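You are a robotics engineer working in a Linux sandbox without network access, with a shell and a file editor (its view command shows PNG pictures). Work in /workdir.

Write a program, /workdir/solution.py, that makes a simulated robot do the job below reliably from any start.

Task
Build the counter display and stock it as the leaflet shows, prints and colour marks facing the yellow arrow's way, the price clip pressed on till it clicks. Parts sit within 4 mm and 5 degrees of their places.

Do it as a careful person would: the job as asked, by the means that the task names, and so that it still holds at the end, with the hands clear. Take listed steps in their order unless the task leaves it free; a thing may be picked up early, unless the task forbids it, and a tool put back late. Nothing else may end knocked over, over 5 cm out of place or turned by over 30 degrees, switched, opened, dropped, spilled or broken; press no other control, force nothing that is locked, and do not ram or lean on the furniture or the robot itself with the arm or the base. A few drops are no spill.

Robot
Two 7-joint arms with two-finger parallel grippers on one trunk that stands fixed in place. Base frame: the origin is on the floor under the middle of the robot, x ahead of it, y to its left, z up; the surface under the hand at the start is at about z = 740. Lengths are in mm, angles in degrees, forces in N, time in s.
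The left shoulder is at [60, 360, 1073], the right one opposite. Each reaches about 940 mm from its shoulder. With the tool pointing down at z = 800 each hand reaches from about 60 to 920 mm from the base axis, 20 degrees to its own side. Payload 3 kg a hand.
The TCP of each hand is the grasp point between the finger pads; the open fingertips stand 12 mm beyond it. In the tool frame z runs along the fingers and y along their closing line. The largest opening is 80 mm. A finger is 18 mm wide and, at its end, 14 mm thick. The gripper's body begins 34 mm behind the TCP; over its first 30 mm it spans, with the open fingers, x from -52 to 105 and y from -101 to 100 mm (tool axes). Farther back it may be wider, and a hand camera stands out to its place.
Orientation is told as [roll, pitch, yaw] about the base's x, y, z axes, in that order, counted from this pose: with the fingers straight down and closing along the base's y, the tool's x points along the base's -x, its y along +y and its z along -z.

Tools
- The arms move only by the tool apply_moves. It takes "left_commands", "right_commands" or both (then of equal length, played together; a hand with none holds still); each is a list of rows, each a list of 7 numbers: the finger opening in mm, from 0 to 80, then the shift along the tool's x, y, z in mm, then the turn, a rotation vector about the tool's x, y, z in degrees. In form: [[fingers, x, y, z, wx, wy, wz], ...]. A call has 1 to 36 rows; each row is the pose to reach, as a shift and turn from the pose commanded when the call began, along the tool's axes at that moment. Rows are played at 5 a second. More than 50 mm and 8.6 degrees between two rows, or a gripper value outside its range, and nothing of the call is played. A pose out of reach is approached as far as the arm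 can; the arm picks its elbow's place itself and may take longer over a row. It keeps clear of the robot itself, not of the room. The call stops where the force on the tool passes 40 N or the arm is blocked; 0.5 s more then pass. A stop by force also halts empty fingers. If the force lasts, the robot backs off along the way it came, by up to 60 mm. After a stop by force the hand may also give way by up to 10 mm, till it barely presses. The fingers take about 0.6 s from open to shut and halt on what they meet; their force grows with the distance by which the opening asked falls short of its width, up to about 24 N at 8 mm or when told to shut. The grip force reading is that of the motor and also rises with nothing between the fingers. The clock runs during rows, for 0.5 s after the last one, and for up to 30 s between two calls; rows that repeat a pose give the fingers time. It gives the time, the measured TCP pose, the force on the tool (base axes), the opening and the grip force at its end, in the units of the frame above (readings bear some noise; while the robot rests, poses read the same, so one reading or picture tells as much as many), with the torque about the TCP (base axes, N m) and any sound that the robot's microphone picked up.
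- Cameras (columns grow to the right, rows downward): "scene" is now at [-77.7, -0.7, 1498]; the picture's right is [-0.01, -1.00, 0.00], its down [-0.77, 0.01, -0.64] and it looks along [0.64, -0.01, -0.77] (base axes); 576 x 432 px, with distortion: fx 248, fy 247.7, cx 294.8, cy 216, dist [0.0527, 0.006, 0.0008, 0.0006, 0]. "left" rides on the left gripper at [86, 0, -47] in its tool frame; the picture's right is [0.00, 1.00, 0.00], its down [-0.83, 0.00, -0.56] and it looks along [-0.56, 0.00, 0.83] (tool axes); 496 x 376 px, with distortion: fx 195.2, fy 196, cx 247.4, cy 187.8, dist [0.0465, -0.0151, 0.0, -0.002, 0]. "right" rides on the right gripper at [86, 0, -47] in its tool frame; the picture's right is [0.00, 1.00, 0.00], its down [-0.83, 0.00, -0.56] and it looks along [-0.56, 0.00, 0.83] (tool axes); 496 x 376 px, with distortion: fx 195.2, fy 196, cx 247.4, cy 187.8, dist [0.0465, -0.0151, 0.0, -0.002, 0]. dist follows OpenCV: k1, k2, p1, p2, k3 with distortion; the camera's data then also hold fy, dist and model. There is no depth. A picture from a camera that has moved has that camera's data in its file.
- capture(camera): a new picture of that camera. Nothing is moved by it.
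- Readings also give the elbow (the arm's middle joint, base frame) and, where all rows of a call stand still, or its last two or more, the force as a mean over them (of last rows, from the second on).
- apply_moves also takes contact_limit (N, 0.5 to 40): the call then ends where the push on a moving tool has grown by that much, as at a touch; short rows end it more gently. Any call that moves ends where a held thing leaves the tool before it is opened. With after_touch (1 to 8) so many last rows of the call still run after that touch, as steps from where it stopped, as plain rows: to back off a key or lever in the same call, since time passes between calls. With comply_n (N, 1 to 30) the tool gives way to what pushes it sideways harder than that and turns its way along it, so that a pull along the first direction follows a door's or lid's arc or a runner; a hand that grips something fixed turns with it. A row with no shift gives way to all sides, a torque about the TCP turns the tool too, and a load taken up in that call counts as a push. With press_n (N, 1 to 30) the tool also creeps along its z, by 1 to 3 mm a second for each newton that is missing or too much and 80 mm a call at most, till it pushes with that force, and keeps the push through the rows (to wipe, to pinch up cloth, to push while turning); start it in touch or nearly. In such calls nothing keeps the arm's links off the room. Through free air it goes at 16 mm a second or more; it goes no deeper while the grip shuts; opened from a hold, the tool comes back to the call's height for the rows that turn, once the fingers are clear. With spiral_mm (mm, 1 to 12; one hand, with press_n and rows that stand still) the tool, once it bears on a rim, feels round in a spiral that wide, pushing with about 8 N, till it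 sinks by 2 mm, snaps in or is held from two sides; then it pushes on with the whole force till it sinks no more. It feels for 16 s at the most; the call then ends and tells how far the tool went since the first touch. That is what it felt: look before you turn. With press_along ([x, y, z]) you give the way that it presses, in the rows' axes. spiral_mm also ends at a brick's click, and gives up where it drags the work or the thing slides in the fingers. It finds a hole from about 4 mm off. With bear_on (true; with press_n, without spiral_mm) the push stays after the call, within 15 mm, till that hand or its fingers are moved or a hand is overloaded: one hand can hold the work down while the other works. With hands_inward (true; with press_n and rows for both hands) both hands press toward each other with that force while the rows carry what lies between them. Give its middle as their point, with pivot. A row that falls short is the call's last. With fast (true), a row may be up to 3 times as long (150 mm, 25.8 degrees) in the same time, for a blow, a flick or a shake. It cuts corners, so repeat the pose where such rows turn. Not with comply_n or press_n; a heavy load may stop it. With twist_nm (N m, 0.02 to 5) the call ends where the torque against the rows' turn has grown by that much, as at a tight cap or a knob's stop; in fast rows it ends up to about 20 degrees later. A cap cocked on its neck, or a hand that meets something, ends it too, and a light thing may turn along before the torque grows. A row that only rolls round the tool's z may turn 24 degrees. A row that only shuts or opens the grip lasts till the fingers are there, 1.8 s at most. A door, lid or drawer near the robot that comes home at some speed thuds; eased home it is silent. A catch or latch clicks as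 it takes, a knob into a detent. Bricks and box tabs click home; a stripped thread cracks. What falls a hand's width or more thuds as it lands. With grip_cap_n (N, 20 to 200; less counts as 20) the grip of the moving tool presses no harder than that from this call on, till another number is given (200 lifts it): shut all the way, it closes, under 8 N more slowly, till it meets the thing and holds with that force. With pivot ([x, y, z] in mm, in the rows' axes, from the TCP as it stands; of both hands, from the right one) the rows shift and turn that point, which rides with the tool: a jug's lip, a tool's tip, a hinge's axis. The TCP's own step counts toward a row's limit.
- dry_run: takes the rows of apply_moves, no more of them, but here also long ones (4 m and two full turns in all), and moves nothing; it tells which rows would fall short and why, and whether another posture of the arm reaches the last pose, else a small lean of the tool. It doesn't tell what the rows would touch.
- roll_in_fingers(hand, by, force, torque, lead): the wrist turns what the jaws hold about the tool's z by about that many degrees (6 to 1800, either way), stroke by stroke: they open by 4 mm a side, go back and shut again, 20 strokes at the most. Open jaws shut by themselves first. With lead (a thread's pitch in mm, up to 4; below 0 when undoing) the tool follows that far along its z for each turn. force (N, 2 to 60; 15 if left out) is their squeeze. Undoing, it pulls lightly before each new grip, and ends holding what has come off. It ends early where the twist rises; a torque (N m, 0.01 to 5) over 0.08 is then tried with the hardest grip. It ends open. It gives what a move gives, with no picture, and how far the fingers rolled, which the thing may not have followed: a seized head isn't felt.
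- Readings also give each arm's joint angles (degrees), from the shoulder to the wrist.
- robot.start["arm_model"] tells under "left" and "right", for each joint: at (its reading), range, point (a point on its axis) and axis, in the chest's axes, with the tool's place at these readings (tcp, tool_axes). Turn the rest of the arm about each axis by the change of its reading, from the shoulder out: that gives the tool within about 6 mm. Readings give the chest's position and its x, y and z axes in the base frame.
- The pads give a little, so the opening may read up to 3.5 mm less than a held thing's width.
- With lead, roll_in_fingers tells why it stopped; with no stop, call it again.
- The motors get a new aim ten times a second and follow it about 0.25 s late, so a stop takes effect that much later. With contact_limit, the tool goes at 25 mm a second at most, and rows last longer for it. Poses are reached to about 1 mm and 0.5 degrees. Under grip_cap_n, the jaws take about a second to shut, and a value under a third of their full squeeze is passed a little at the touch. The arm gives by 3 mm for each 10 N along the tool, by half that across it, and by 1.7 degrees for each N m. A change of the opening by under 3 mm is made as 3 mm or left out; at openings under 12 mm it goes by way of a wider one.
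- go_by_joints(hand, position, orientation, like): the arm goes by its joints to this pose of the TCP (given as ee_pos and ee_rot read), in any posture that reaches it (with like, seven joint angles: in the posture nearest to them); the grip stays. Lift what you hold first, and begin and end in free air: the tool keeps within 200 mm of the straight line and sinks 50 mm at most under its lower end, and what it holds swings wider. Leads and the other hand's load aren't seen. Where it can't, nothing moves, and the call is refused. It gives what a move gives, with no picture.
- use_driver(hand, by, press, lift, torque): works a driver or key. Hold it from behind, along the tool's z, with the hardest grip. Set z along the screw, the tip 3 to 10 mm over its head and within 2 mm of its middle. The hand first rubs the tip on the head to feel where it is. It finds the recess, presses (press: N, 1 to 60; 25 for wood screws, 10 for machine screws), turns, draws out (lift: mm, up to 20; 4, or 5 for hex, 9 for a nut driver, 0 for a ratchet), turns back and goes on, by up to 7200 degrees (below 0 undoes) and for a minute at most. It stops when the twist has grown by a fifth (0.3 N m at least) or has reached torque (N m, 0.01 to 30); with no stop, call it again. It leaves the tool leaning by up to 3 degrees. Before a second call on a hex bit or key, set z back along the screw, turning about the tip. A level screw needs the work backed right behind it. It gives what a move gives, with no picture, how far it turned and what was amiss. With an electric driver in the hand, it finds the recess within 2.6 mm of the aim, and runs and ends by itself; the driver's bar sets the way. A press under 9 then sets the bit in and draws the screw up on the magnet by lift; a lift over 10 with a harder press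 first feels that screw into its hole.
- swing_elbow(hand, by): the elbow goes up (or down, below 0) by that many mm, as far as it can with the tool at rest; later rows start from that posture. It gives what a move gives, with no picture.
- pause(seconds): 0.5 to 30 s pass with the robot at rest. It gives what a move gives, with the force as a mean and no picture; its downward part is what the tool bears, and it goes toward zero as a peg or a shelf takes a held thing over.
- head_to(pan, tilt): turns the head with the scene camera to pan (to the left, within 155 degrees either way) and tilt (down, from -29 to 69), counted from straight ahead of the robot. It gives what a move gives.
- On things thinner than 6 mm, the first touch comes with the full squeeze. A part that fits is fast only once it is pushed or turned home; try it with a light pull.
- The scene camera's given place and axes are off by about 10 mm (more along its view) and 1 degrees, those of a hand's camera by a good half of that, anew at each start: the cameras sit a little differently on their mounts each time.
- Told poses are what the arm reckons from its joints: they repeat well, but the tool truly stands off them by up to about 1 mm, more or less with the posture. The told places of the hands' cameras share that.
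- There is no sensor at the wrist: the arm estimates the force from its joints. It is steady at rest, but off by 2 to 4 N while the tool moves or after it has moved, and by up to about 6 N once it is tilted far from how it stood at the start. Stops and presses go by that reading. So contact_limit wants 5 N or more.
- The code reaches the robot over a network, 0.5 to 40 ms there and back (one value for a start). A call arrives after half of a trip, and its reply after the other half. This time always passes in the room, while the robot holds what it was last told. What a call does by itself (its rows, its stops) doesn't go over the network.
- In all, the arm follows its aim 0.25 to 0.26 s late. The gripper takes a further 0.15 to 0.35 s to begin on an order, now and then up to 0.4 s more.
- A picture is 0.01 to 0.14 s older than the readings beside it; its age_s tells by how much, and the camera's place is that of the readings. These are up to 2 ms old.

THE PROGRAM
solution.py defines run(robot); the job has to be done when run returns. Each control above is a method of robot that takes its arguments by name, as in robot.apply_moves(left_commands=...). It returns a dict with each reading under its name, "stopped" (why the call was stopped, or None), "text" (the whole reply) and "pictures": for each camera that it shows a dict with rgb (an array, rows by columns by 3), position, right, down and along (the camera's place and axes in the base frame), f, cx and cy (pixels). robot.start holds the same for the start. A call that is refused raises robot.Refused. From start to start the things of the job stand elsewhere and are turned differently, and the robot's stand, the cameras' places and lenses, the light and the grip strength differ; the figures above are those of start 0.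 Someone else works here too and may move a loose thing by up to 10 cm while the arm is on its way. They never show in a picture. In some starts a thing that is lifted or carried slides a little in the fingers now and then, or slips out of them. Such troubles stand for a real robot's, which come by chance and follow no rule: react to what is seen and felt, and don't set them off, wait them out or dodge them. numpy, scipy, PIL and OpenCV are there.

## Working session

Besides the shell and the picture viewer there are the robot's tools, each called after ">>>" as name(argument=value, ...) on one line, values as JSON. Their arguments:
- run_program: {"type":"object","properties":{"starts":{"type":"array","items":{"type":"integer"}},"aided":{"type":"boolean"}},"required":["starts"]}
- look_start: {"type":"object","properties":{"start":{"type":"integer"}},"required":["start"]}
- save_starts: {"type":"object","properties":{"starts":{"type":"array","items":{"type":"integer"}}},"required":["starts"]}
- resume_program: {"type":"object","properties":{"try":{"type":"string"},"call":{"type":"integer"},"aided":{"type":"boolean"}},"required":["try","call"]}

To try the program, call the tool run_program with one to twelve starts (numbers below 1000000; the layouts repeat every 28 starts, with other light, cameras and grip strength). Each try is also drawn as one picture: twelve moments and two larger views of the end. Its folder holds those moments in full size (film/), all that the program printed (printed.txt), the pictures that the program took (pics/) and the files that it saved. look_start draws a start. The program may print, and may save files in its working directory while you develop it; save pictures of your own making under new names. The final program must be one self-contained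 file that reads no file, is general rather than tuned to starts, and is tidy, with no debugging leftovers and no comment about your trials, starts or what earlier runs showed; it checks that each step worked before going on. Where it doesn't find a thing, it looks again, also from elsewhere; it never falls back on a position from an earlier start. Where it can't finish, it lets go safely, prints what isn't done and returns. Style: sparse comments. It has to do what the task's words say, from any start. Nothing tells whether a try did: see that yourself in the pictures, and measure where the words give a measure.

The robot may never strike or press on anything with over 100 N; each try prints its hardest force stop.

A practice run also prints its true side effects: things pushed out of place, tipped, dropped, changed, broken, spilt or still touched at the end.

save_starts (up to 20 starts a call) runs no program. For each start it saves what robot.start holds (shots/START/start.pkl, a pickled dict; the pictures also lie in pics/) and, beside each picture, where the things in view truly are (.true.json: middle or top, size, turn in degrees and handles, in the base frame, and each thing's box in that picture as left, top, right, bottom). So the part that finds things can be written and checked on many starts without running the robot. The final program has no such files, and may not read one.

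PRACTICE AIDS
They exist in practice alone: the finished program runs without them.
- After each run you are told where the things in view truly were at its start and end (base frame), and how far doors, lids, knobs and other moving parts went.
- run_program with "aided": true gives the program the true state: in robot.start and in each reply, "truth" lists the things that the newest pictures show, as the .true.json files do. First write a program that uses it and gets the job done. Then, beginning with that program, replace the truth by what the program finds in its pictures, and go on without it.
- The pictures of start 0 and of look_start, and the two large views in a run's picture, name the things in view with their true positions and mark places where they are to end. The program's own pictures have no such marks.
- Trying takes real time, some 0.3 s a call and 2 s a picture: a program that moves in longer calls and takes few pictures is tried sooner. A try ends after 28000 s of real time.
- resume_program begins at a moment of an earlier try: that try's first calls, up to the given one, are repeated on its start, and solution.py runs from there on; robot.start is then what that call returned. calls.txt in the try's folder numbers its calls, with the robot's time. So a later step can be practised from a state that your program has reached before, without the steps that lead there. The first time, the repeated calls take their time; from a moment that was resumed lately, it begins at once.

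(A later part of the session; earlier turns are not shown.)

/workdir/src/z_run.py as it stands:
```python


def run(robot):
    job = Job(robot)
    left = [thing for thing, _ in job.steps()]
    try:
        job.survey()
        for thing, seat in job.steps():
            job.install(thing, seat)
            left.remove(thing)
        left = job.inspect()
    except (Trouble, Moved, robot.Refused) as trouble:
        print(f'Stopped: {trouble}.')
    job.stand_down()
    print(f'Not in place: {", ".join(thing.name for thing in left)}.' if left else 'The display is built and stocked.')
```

```bash
cd /workdir && wc -l src/*.py && cat build.py && cat cfg.py && ls runs 2>/dev/null | tail -5; ls
```

```text
   264 src/a_geom.py
   152 src/b_models.py
   277 src/c_vision.py
   175 src/d_search.py
   117 src/e_arm.py
   236 src/f_cell.py
   362 src/g_survey.py
   237 src/h_plan.py
   253 src/i_hands.py
   208 src/j_job.py
    15 src/z_run.py
  2296 total
import sys,glob,re
src=''.join(open(f).read() for f in sorted(glob.glob('/workdir/src/[a-y]_*.py')))
if len(sys.argv)>1: src+=open('/workdir/devrun.py').read()+''.join(open(f).read() for f in sys.argv[1:])
else:
    src+=open('/workdir/src/z_run.py').read()
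    src=re.sub(r'(?m)^ *log\(.*\n','',src); src=re.sub(r'(?m)^( *)r=',r'\1',src)
open('/workdir/solution.py','w').write(src); compile(src,'solution.py','exec'); print(len(src.split('\n')),'lines')
RESUME=None; STOP=99
031_start37
032_start29
032_start33
032_start37
032_start38
an.py
ba.py
base0.py
build.py
cal0.pkl
cfg.py
dev.py
devrun.py
devstate.py
ed.py
kin.py
kk.sh
lg.sh
meas.py
o1.txt
o2.txt
pics
runs
shots
solution.py
src
start0
t1.pkl
t1.py
t10.py
t11.py
t12.py
t13.py
t14.py
t15.py
t16.py
t17.py
t18.py
t19.py
t2.py
t20.py
t21.py
t22.py
t23.py
t24.py
t25.py
t26.py
t27.py
t28.py
t29.py
t3.py
t4.py
t5.py
t6.py
t7.py
t8.py
t9.py
tools.py
v
why.py
x1.py
x2.py
x3.py
x4.py
x5.py
xs.py
```

```bash
cd /workdir && cat src/f_cell.py
```

```text
# ---------------------------------------------------------------- moving about

WORKTOP = Thing('table', Shape([box(100, 1500, -1200, 1200, -80, 0, 'table')]), frame(0, 0, TABLE))


class Trouble(Exception):
    """A step can't go on as planned."""


class Moved(Exception):
    """A thing is not where it was thought to be."""

    def __init__(self, thing, how):
        super().__init__(f'the {thing.name} {how}')
        self.thing = thing


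class Cell:
    """The robot, the things known to be around it, and ways of moving among them."""

    def __init__(self, robot):
        self.robot = robot
        self.left, self.right = self.arms = [Arm(name, robot.start) for name in ('left', 'right')]
        self.things = []
        self.sounds = []
        self.table = ConvexHull(rectangle(200, 1000, -750, 750))

    def other(self, arm):
        return self.right if arm is self.left else self.left

    def note(self, reply):
        self.sounds += [line for line in reply['text'].split('\n') if line.startswith('heard')]
        for arm in self.arms:
            arm.read(reply)
        return reply['stopped']

    def rows(self, arm, poses):
        rows, last = [], np.zeros(3)
        for pose in poses:
            row = untwist(inv(arm.aim) @ pose)
            around = row[3:] * (1 - 360 / max(np.linalg.norm(row[3:]), 1e-6))
            last = min(row[3:], around, key=lambda turn: np.linalg.norm(turn - last))
            rows.append([float(v) for v in (arm.asked, *row[:3], *last)])
        return {f'{arm.name}_commands': rows}

    def move(self, arm, *poses, step=45.0, rest=1, bearing=False, **options):
        """Goes straight from pose to pose. Gives why it stopped, if it did."""
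        way = []
        for start, end in zip([arm.aim, *poses], poses):
            way += arm.steps([start, end], step, 8.0) + [end] * rest
        while way:
            count = sum(1 for _ in itertools.takewhile(lambda pose: apart(arm.aim, pose)[1] < 150, way[:36]))
            part, way = way[:count], way[count:]
            stopped = self.note(self.robot.apply_moves(**self.rows(arm, part), **options))
            shift, turn = apart(part[-1], arm.pose)
            if not stopped and not bearing and (shift > 4 or turn > 2.5):
                stopped = 'fell short'
            # The pose commanded is not told, so it is tracked, and in free air drawn toward the pose measured.
            if stopped:
                arm.aim, arm.moves = arm.pose, 0
            else:
                arm.moves += not bearing
                arm.aim = part[-1] if bearing else between(part[-1], arm.pose, max(0.2, 1 / arm.moves))
            if stopped and arm.held:
                self.note(self.robot.pause(seconds=0.5))
            self.check_grip()
            if stopped:
                return stopped
        return None

    def check_grip(self):
        for arm in self.arms:
            if arm.held and arm.opening < max(0.45 * arm.width, arm.width - 7):
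                raise Moved(arm.release(), 'has left the fingers')

    def fingers(self, arm, opening):
        arm.asked = opening
        self.note(self.robot.apply_moves(**self.rows(arm, [arm.aim] * 2)))

    def in_reach(self, arm, poses):
        way = arm.steps([arm.aim, *poses], 2000, 70)
        return 'fall short' not in self.robot.dry_run(**self.rows(arm, way[:36]))['text']

    def obstacles(self, *without):
        return blocks_of([WORKTOP] + [t for t in self.things if t not in without])

    def around(self, arm, *without):
        """All that an arm has to keep clear of."""
        other = self.other(arm)
        things = [t for t in self.things if t not in (arm.held, other.held, *without)]
        return blocks_of([WORKTOP, *things, *self.body(other)])

    def body(self, arm):
        return [arm.hand(), arm.forearm(arm.joints)] + [arm.held] * bool(arm.held)

    def clearance(self, arm, poses, obstacles, opening=None, load=None, enough=-np.inf):
        """The least gap of a hand and its load, a (thing, grip), on the way through some poses."""
        least, skip = np.inf, 0
        for pose in [poses[0], *arm.steps(poses, 5.0, 2.0)]:
            skip -= 1
            if skip < 0:
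                moving = [arm.hand(pose, opening)] + ([load[0].at(pose @ load[1])] if load else [])
                gap = gap_between(blocks_of(moving), obstacles)
                least, skip = min(least, gap), int((gap - 12) / 8)
                if least < enough:
                    break
        return least

    def routes(self, arm, start, goal, obstacles, opening=None, load=None):
        """Free ways between two poses: straight, or up, across and down, if need be with a detour."""
        def free(need, *poses):
            return self.clearance(arm, poses, obstacles, opening, load, need) >= need

        def across(*way):
            if free(14, *way) and all(arm.posture(pose)[0] is not None for pose in arm.steps([way[0], *way], 90, 45)):
                yield [*way, goal]

        first, last = (self.clearance(arm, [end], obstacles, opening, load) - 0.6 for end in (start, goal))
        need = min(14, first, last)
        if (need > 7 or apart(start, goal)[0] < 25) and free(need, start, goal):
            yield [goal]
        levels = []
        for height in np.arange(max(start[2, 3], goal[2, 3]) + 5, 1290, 18):
            up, over = (arm.eased(at_height(end, height)) for end in (start, goal))
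            if not (free(min(3, first), start, up) and free(min(3, last), goal, over)):
                break
            levels.append((up, over))
            yield from across(up, over)
            middle = arm.steps([up, over], np.linalg.norm((up - over)[:3, 3]) / 1.9 + 1, 400)[0]
            out = (middle[:3, 3] - arm.shoulder) * [1, 1, 0]
            yield from across(up, shifted(middle, out * (480 / np.linalg.norm(out) - 1)), over)
        for (up, over), end, (x, y) in itertools.product(levels[::3], (0, 1), circle(0, 0, 160, 8)):
            yield from across(up, arm.eased(shifted((up, over)[end], np.array([x, y, 0]))), over)

    def travel(self, arm, goal, **options):
        """Takes a hand, with what it holds, to a pose by a free way."""
        other = self.other(arm)
        self.make_room(arm, [goal])
        for remedy in (None, self.park, self.raise_elbow):
            if remedy:
                remedy(other if remedy == self.park else arm)
            load = arm.held and (arm.held, arm.grip)
            for way in itertools.islice(self.routes(arm, arm.aim, goal, self.around(arm), load=load), 4):
                if self.in_reach(arm, way):
                    stopped = self.move(arm, *way, **options)
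                    if not stopped:
                        return
                    if stopped != 'fell short':
                        raise Trouble(f'the {arm.name} hand was stopped on its way: {stopped}')
                    break
        raise Trouble(f'there is no free way for the {arm.name} hand')

    def raise_elbow(self, arm):
        try:
            self.note(self.robot.swing_elbow(hand=arm.name, by=200))
        except self.robot.Refused:
            pass

    def make_room(self, arm, poses):
        """Parks the other arm if it is near these poses."""
        other = self.other(arm)
        mine = [arm.hand(pose, 80) for pose in poses] + [arm.held.at(pose @ arm.grip) for pose in poses if arm.held]
        mine += [arm.forearm(joints) for joints, _ in map(arm.posture, poses) if joints is not None]
        if gap_between(blocks_of(mine), blocks_of(self.body(other))) < 18:
            self.park(other)

    def park(self, arm):
        """Takes an empty hand out of the way and straightens its arm's posture."""
        goal = tool(430, 570 * arm.side, 1140)
        if arm.held or apart(arm.aim, goal)[0] < 10:
            return
        for way in itertools.islice(self.routes(arm, arm.aim, goal, self.around(arm)), 4):
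            if self.in_reach(arm, way) and not self.move(arm, *way):
                break
        if arm.pose[2, 3] > 1100 and arm.pose[1, 3] * arm.side > 330 and self.twisted(arm):
            try:
                self.note(self.robot.go_by_joints(hand=arm.name, position=goal[:3, 3].tolist(), orientation=[0, 0, 0],
                                                  like=arm.posture(goal)[0].tolist()))
                arm.aim, arm.moves = arm.pose, 0
            except self.robot.Refused:
                pass

    def twisted(self, arm):
        return abs(arm.joints[2]) > 35

    def picture(self, arm):
        picture = self.robot.capture(camera=arm.name)['pictures'][arm.name]
        other = self.other(arm)
        arm.settle(camera_pose(picture) @ inv(arm.camera))
        return View(picture, arm.name, arm.mount, [arm.hand(), other.hand(), other.forearm(other.joints)], self.table)

    def viewpoints(self, arm, points, distance, azimuth=None, dip=55, either=False, extra=(), keep_off=()):
        """Free hand poses that show these points, the best first. Extra things count as being there."""
        target = (points.min(0) + points.max(0)) / 2
        extra = list(extra)
        there = [t for t in self.things if t.name not in [e.name for e in extra]] + extra
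        obstacles = blocks_of([WORKTOP, *there, *keep_off])
        options = []
        for turn, down, far in itertools.product(range(0, 360, 15), (20, 30, 42, 55, 68, 80), (1.0, 1.2, 1.45, 1.75, 2.1)):
            off = 0 if azimuth is None else abs(wrap(turn - azimuth))
            off = min(off, 180 - off) if either else off
            options.append(((off / 45) ** 2 + ((down - dip) / 30) ** 2 + 2.5 * (far - 1), turn, down, far))
        found = []
        for cost, turn, down, far in sorted(options):
            if len(found) > 5 and cost > found[2][0]:
                break
            pose = watching(target, distance * far, turn, down)
            joints, strain = arm.posture(pose)
            hand = arm.hand(pose, 80)
            if strain > 2 or gap_between(blocks_of([hand, arm.forearm(joints)]), obstacles) < 22:
                continue
            eye = apply(pose, CAMERA)
            span = np.linalg.norm(points - eye, axis=1)
            rays = (points - eye) / span[:, None]
            local = rays @ frame(0, 0, 0, turn, down)[:3, :3]
            shown = (abs(local[:, 1:]) < local[:, :1] * [1.15, 0.87]).all(1) & (cast(eye, rays, [*there, hand])[0] > span - 5)
            found.append((cost + strain + 7 * (1 - shown.mean()) + apart(arm.aim, pose)[1] / 400, pose))
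            found.sort(key=lambda option: option[0])
        return [pose for _, pose in found]

    def aim_at(self, arm, points, distance, **wishes):
        """Takes a hand to a good place for a picture of these points."""
        for pose in self.viewpoints(arm, np.asarray(points), distance, **wishes)[:4]:
            try:
                if arm.asked < 80:
                    self.fingers(arm, 80)
                return self.travel(arm, pose, rest=2)
            except Trouble:
                continue
        raise Trouble(f'the {arm.name} hand finds no place to look from')

    def look(self, arm, points, distance, **wishes):
        self.aim_at(arm, points, distance, **wishes)
        return self.picture(arm)
```

```bash
cd /workdir && cat src/a_geom.py src/b_models.py
```

```text
"""Builds the counter display and stocks it as its leaflet shows.

Every part is found by fitting a model of it to the hand cameras' pictures. A part's frame has x to
the right as a customer sees it, y to the back and z up. Lengths are in mm, angles in degrees.
"""
import collections
import copy
import functools
import itertools

import cv2
import numpy as np
from scipy.cluster.vq import kmeans2
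from scipy.optimize import least_squares
from scipy.spatial import ConvexHull
from scipy.spatial.transform import Rotation

TABLE = 740.0
PLATE = 9.0
UP = np.array([0.0, 0.0, 1.0])


# ---------------------------------------------------------------- poses

def frame(x=0.0, y=0.0, z=0.0, yaw=0.0, pitch=0.0, roll=0.0):
    cr, cp, cy = np.cos(np.radians([roll, pitch, yaw]))
    sr, sp, sy = np.sin(np.radians([roll, pitch, yaw]))
    return np.array([[cy * cp, cy * sp * sr - sy * cr, cy * sp * cr + sy * sr, x],
                     [sy * cp, sy * sp * sr + cy * cr, sy * sp * cr - cy * sr, y],
                     [-sp, cp * sr, cp * cr, z],
                     [0.0, 0.0, 0.0, 1.0]])


DOWN = np.diag([-1.0, 1.0, -1.0, 1.0])


def tool(x=0.0, y=0.0, z=0.0, yaw=0.0, pitch=0.0, roll=0.0):
    """A hand pose. Yaw is where its camera faces; with pitch the wrist leans that way."""
    return frame(x, y, z, yaw, pitch, roll) @ DOWN


def inv(pose):
    out = np.eye(4)
    out[:3, :3] = pose[:3, :3].T
    out[:3, 3] = -pose[:3, :3].T @ pose[:3, 3]
    return out


def apply(pose, points):
    return np.asarray(points, float) @ pose[:3, :3].T + pose[:3, 3]


def twist(vector):
    out = np.eye(4)
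    out[:3, :3] = cv2.Rodrigues(np.radians(np.asarray(vector[3:], float)))[0]
    out[:3, 3] = vector[:3]
    return out


def untwist(pose):
    return np.r_[pose[:3, 3], Rotation.from_matrix(pose[:3, :3]).as_rotvec(degrees=True)]


def shifted(pose, by):
    out = pose.copy()
    out[:3, 3] += by
    return out


def raised(pose, by):
    return shifted(pose, by * UP)


def at_height(pose, z):
    return raised(pose, z - pose[2, 3])


def heading(vector):
    return float(np.degrees(np.arctan2(vector[1], vector[0])))


def wrap(angle):
    return (angle + 180.0) % 360.0 - 180.0


def apart(a, b):
    """Distance and angle between two poses."""
    step = untwist(inv(a) @ b)
    return np.linalg.norm(step[:3]), np.linalg.norm(step[3:])


def between(a, b, share):
    return a @ twist(untwist(inv(a) @ b) * share)


# ---------------------------------------------------------------- shapes

COLOURS = {
    'table': (85, 105, 98), 'teal': (44, 102, 104), 'white': (210, 220, 205), 'card': (190, 198, 182),
    'plate': (102, 110, 118), 'wood': (138, 122, 90), 'flute': (74, 66, 52), 'red': (145, 48, 42),
    'pink': (200, 140, 156), 'green': (94, 158, 110), 'yellow': (200, 183, 60), 'hollow': (92, 95, 84),
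    'slot': (28, 36, 34), 'clip': (175, 185, 178), 'price': (195, 183, 75), 'paper': (215, 225, 213),
    'hand': (90, 100, 100), 'label': (220, 232, 218), 'letters': (200, 165, 158), 'ink': (62, 58, 24)}
MATERIAL = {name: i for i, name in enumerate(COLOURS)}
PALETTE = np.array(list(COLOURS.values()), np.float32)


class Prism:
    """A convex outline drawn out along one axis."""

    def __init__(self, outline, axis, low, high, material, rim=None):
        outline = np.array(outline, float)
        count = len(outline)
        across = [i for i in range(3) if i != axis]
        self.corners = np.zeros((2 * count, 3))
        self.corners[:, across] = np.tile(outline, (2, 1))
        self.corners[:, axis] = np.repeat([low, high], count)
        side = np.roll(outline, -1, 0) - outline
        out = side[:, ::-1] * [1, -1] / np.linalg.norm(side, axis=1)[:, None]
        out *= np.sign(((outline - outline.mean(0)) * out).sum(1))[:, None]
        self.normals = np.zeros((count + 2, 3))
        self.normals[:count, across] = out
        self.normals[count:, axis] = -1, 1
        self.offsets = np.r_[(out * outline).sum(1), -low, high]
        self.materials = np.array([MATERIAL[rim or material]] * count + [MATERIAL[material]] * 2)
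        self.middle = self.corners.mean(0)
        self.radius = np.linalg.norm(self.corners - self.middle, axis=1).max()
        ring = np.arange(count)
        ahead = np.roll(ring, -1)
        self.round = count > 8
        self.edges = [(a, b, a, count) for a, b in zip(ring, ahead)]
        if high - low > 0.3:
            self.edges += [(a + count, b + count, a, count + 1) for a, b in zip(ring, ahead)]
            self.edges += [(b, b + count, a, b) for a, b in zip(ring, ahead)]
        else:
            self.edges = [(a, b, count, count + 1) for a, b in zip(ring, ahead)]

    def moved(self, pose):
        out = copy.copy(self)
        out.corners, out.middle = apply(pose, self.corners), apply(pose, self.middle)
        normals = self.normals @ np.linalg.inv(pose[:3, :3])
        lengths = np.linalg.norm(normals, axis=1)
        out.normals = normals / lengths[:, None]
        out.offsets = self.offsets / lengths + out.normals @ pose[:3, 3]
        return out


def rectangle(u0, u1, v0, v1):
    return [(u0, v0), (u1, v0), (u1, v1), (u0, v1)]


def circle(u, v, radius, count=24):
    angles = np.arange(count) * 2 * np.pi / count
    radius *= 1 + (np.pi / count) ** 2 / 3
    return np.c_[u + radius * np.cos(angles), v + radius * np.sin(angles)]


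def box(x0, x1, y0, y1, z0, z1, material, axis=2, rim=None):
    spans = [sorted(s) for s in ((x0, x1), (y0, y1), (z0, z1))]
    along = spans.pop(axis)
    return Prism(rectangle(*spans[0], *spans[1]), axis, *along, material, rim)


def decal(outline, axis, level, material, layer=1):
    return Prism(outline, axis, level - 0.04 * layer, level + 0.04 * layer, material)


class Shape:
    """Prisms for what the cameras see, and blocks (x0, x1, y0, y1, z0, z1) for what a hand can hit."""

    def __init__(self, prisms, blocks=None):
        self.prisms = prisms
        if blocks is None:
            blocks = [np.c_[p.corners.min(0), p.corners.max(0)].ravel() for p in prisms]
            blocks = [b for b in blocks if (b[1::2] - b[::2]).min() > 0.5]
        blocks = np.array(blocks, float).reshape(-1, 3, 2)
        self.centres, self.halves = blocks.mean(2), abs(blocks[..., 1] - blocks[..., 0]) / 2
        self.corners = np.vstack([p.corners for p in prisms])
        self.low, self.high = self.corners.min(0), self.corners.max(0)
        self.middle = (self.low + self.high) / 2
        self.radius = np.linalg.norm(self.high - self.middle)
        self.ends = np.array([p.corners[list(e[:2])] for p in prisms for e in p.edges])
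        self.faces = np.array([p.normals[list(e[2:])] for p in prisms for e in p.edges])
        self.smooth = np.array([p.round and max(e[2:]) < len(p.normals) - 2 for p in prisms for e in p.edges])


Ball = collections.namedtuple('Ball', 'middle radius')


class Thing:
    def __init__(self, name, shape, pose):
        self.name, self.shape, self.pose = name, shape, pose

    @property
    def middle(self):
        return apply(self.pose, self.shape.middle)

    @property
    def corners(self):
        return apply(self.pose, self.shape.corners)

    @property
    def bounds(self):
        return Ball(self.middle, self.shape.radius)

    def at(self, pose):
        return Thing(self.name, self.shape, pose)


def cast(origin, rays, things):
    """Depth, thing, material and normal where unit rays first hit."""
    with np.errstate(divide='ignore', invalid='ignore'):
        depth = np.where(rays[:, 2] < -1e-3, (TABLE - origin[2]) / rays[:, 2], 1e5)
        owner = np.full(len(rays), -1)
        material = np.full(len(rays), MATERIAL['table'])
        facing = np.tile(UP, (len(rays), 1))
        for number, thing in enumerate(things):
            start = apply(inv(thing.pose), origin)
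            local = rays @ thing.pose[:3, :3]
            near = np.flatnonzero(passes(start, local, thing.shape))
            if not len(near):
                continue
            local = local[near]
            for prism in thing.shape.prisms:
                some = np.flatnonzero(passes(start, local, prism))
                if not len(some):
                    continue
                slope = local[some] @ prism.normals.T
                reach = (prism.offsets - prism.normals @ start) / (slope + 1e-12)
                entering = np.where(slope < 0, reach, -1e9)
                face, enter = entering.argmax(1), entering.max(1)
                leave = np.where(slope >= 0, reach, 1e9).min(1)
                hit = (enter < leave) & (enter > 0) & (enter < depth[near[some]])
                index, face = near[some[hit]], face[hit]
                depth[index], owner[index], material[index] = enter[hit], number, prism.materials[face]
                facing[index] = prism.normals[face] @ thing.pose[:3, :3].T
    return depth, owner, material, facing


def passes(start, rays, body):
    to = body.middle - start
    gap = to @ to - body.radius ** 2
    return rays @ to > np.sqrt(gap) if gap > 0 else np.ones(len(rays), bool)


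def blocks_of(things):
    centres = np.vstack([apply(t.pose, t.shape.centres) for t in things])
    axes = np.vstack([np.tile(t.pose[:3, :3], (len(t.shape.centres), 1, 1)) for t in things])
    return centres, axes, np.vstack([t.shape.halves for t in things])


def gap_between(first, second, far=40.0):
    """A lower bound of the distance between two sets of blocks; below zero they overlap."""
    (ca, ra, ha), (cb, rb, hb) = first, second
    ea, eb = (abs(ra) @ ha[..., None])[..., 0], (abs(rb) @ hb[..., None])[..., 0]
    i, j = np.nonzero((abs(ca[:, None] - cb) - ea[:, None] - eb).max(2) < far)
    if not len(i):
        return far
    a, b = ra[i].transpose(0, 2, 1), rb[j].transpose(0, 2, 1)
    axes = np.concatenate([a, b, np.cross(a[:, :, None], b[:, None]).reshape(-1, 9, 3)], 1)
    length = np.linalg.norm(axes, axis=2)
    gaps = (abs(axes @ (ca[i] - cb[j])[..., None]) - abs(axes @ ra[i]) @ ha[i][..., None]
            - abs(axes @ rb[j]) @ hb[j][..., None])[..., 0]
    return min(far, np.where(length > 0.05, gaps / np.maximum(length, 0.05), -1e3).max(1).min())


# ---------------------------------------------------------------- the parts

SIDE = 111.5
FLOOR = 4.0
POCKETS = {'pink': -66.0, 'green': 0.0, 'yellow': 66.0}
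STEPS = {'lip balm': (-68.5, 36.0), 'serum': (-19.5, 72.0), 'cream': (29.5, 108.0)}
SIZES = {'cream': (36.0, 26.0, 84.0), 'serum': (28.0, 28.0, 78.0), 'lip balm': (22.0, 22.0, 72.0)}


def base_shape(w=117.8, d=110.2, h=36.0, wall=3.2, floor=3.0, inner=104.7, lining=2.6, stop=-82.5,
               arrow=-8.6, point=-59.0, half=30.0):
    parts = [box(-w, w, -d, d, 0, floor, 'teal'), box(-w, w, -d, wall - d, floor, h, 'teal'),
             box(-w, w, d - wall, d, floor, h, 'teal'),
             decal([(-half, arrow), (half, arrow), (0, point)], 2, floor, 'yellow')]
    for s in (-1, 1):
        parts += [box(s * (w - wall), s * w, wall - d, d - wall, floor, h, 'teal'),
                  box(s * inner, s * (inner + lining), wall - d, d - wall, floor, h, 'white'),
                  box(s * (inner + lining), s * (w - wall), wall - d, stop, floor, h, 'teal'),
                  box(s * (inner + lining), s * (w - wall), stop, d - wall, floor, h - 8, 'slot')]
    return Shape(parts, [(-w, w, -d, d, 0, floor), (-w, w, -d, wall - d, 0, h), (-w, w, d - wall, d, 0, h),
                         (-w, -inner, -d, d, 0, h), (inner, w, -d, d, 0, h)])


def wing_shape(front=-93.1, back=93.9, post=54.1, behind=72.9, top=200.0, ledge=89.0, slot=2.7, low=170.0,
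               deep=64.0, tab=10.0, rise=26.0, step=24.5):
    outlines = [rectangle(post, behind, 0, low), rectangle(post, 63.5 - slot, low, top),
                rectangle(63.5 + slot, behind, low, top), rectangle(behind, back, 0, deep),
                rectangle(behind, 82.5 - slot, deep, ledge), rectangle(82.5 + slot, back, deep, ledge)]
    for y, z in STEPS.values():
        outlines += [rectangle(front if z < 40 else y - step, post if z > 100 else y + 49 - step, 0, z),
                     [(y - tab, z), (y + tab, z), (y + tab, z + rise - 5), (y + tab - 2.5, z + rise),
                      (y - tab + 2.5, z + rise), (y - tab, z + rise - 5)]]
    return Shape([Prism(o, 0, -2, 2, 'teal', 'flute') for o in outlines])


def slotted(height, slot, material, w=123.0, gap=2.4):
    outlines = [rectangle(-w, w, slot, height), rectangle(gap - SIDE, SIDE - gap, 0, slot),
                rectangle(-w, -SIDE - gap, 0, slot), rectangle(SIDE + gap, w, 0, slot)]
    return [Prism(o, 1, -2, 2, material, 'flute') for o in outlines]


def brace_shape(top=56.0, slot=24.0, w=123.0):
    return Shape(slotted(top, slot, 'wood', w))


def header_shape(top=100.0, slot=24.0, w=123.0, notch=92.0, left=63.0, right=87.0, bar=30.0, low=6.0, high=24.0):
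    parts = slotted(notch, slot, 'card', w)
    parts += [Prism(rectangle(a, b, notch, top), 1, -2, 2, 'card', 'flute') for a, b in ((-w, left), (right, w))]
    parts += [decal(rectangle(x - bar, x + bar, low, high), 1, -2, colour) for colour, x in POCKETS.items()]
    return Shape(parts)


def topper_shape(r=27.8, face=-5.4, thick=3.0, back=5.5, w=10.0, roof=-2.0, under=-7.0, foot=-25.0, lip=3.0):
    return Shape([Prism(circle(0, 0, r, 32), 1, face, face + thick, 'red'),
                  box(-w, w, face + thick, back, under, roof, 'red'), box(-w, w, back - lip, back, foot, under, 'red'),
                  decal(rectangle(-18, 18, -10, 10), 1, face, 'letters')],
                 [(-r, r, face, face + thick, -14, 14), (-14, 14, face, face + thick, -r, r),
                  (-21, 21, face, face + thick, -21, 21), (-w, w, face, back, foot, roof)])


def clip_shape(w=55.0, face=-5.3, back=5.3, plate=3.1, lip=3.1, roof=3.0, drop=23.0, short=14.5):
    return Shape([box(-w, w, face, face + plate, -drop, 0, 'clip'), box(-w, w, face + plate, back - lip, -roof, 0, 'clip'),
                  box(-w, w, back - lip, back, -short, 0, 'clip'),
                  decal(rectangle(2 - w, w - 2, 2 - drop, -2), 1, face, 'price'),
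                  *(decal(rectangle(x - 1.1, x + 1.1, -16, -8), 1, face, 'ink', 2) for x in (-32.8, -26.0, 12.6, 24.2))])


def tier_shape(kind, w=123.0, d=23.0, h=26.0, play=0.8, mark=24.0, band=-17.3, slot=3.0, long=11.0):
    width, depth, _ = SIZES[kind]
    parts = [box(-w, w, -d, d, 0, h, 'white')]
    parts += [decal(rectangle(x - slot, x + slot, -long, long), 2, h, 'hollow') for x in (-SIDE, SIDE)]
    for colour, x in POCKETS.items():
        u, v = width / 2 + play, depth / 2 + play
        parts += [decal(circle(x, 0, u) if kind == 'serum' else rectangle(x - u, x + u, -v, v), 2, h, 'hollow'),
                  decal(rectangle(x - mark, x + mark, -d, band), 2, h, colour),
                  decal(rectangle(x - mark, x + mark, 0, h), 1, -d, colour)]
    return Shape(parts)


def carton_shape(kind, colour, share=0.415, foot=0.325, strip=4.5):
    width, depth, height = SIZES[kind]
    u, v = width * share, depth / 2
    return Shape([box(-width / 2, width / 2, -v, v, 0, height, colour),
                  decal(rectangle(-u, u, height * foot, height), 1, -v, 'label'),
                  decal(circle(0, height * 0.825, width * 0.19, 12), 1, -v, colour, 2),
                  decal(rectangle(-u, u, -v, strip - v), 2, height, 'label')])


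def bottle_shape(colour, r=13.8, low=29.6, high=44.4, neck=52.4, cap=8.9, top=77.8):
    rings = [(r, 0, low, colour), (r, low, high, 'label'), (r, high, neck, colour), (cap, neck, top, 'label')]
    return Shape([Prism(circle(0, 0, radius), 2, z0, z1, material) for radius, z0, z1, material in rings],
                 [(-r, r, -r, r, 0, neck), (-cap, cap, -cap, cap, neck, top)])


def goods_shape(kind, colour):
    return bottle_shape(colour) if kind == 'serum' else carton_shape(kind, colour)


CARD_SLOTS = {'brace': -35.0, 'header': 0.0, 'near wing': 35.0, 'far wing': 70.0}


def rack_shape(w=139.5, front=-129.7, back=100.0, fin=-90.0, thick=2.0, left=-5.0, right=115.0, high=25.7,
               stand=-80.0, tall=29.0, comb=50.0, wide=8.0, teeth=15.0):
    parts = [box(-w, w, front, back, -PLATE, 0, 'plate'), box(left, right, fin - thick, fin + thick, 0, high, 'wood'),
             box(stand - 30, stand + 30, fin - thick, fin + thick, 0, tall, 'wood')]
    slots = [-52.0, *CARD_SLOTS.values(), 87.0]
    for x in (-comb, comb):
        parts += [box(x - wide, x + wide, a + 2.5, b - 2.5, 0, teeth, 'wood') for a, b in zip(slots, slots[1:])]
    return Shape(parts)


def tray_shape(w=145.0, front=-160.0, back=169.0, u=140.0, near=-155.0, far=-45.0, h=12.0):
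    return Shape([box(-w, w, front, back, -PLATE, 0, 'plate'), box(-u, u, near, far, 0, h, 'wood')])


def leaflet_shape():
    return Shape([box(-211.7, 211.7, 0, 3, 0, 304, 'paper')], [(-215, 215, -2.5, 160, -10, 307)])


def joined(*parts):
    """One shape of several, each given with its pose."""
    return Shape([prism.moved(pose) for shape, pose in parts for prism in shape.prisms])


@functools.cache
def forearm_shape(length):
    return Shape([box(-60, length + 60, -75, 75, -70, 70, 'hand')])


PALM = [(-23, 23, -102, 102, -70, -34), (-28, 28, -99, 99, -125, -70), (-53, -23, -18, 18, -84, -44),
        (-50, 50, -50, 50, -190, -110), (-62, 62, -100, 100, -150, -118), (-70, 70, -70, 70, -290, -190),
        (23, 80, -7, 7, -100, -68), (70, 114, -19, 19, -86, -47)]


@functools.cache
def palm_shape():
    return Shape([box(*b, 'hand') for b in PALM])


@functools.cache
def hand_shape(opening):
    """A hand with its wrist and camera, in the tool's frame."""
    parts, blocks = palm_shape().prisms[:6], PALM[:]
    y = opening / 2
    for s in (-1, 1):
        parts += [box(-9, 9, s * y, s * (y + 14), -7, 12, 'hand'),
                  Prism([(s * (y + a), z) for a, z in ((6, -7), (15, -7), (27, -34), (12, -34))], 0, -11, 11, 'hand')]
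        blocks += [(-9, 9, s * y, s * (y + 14), -5, 12), (-10, 10, s * y, s * (y + 17), -13, -5),
                   (-11, 11, s * (y + 5), s * (y + 22), -23, -13), (-11, 11, s * (y + 5), s * (y + 27), -34, -23)]
    return Shape(parts, blocks)
```

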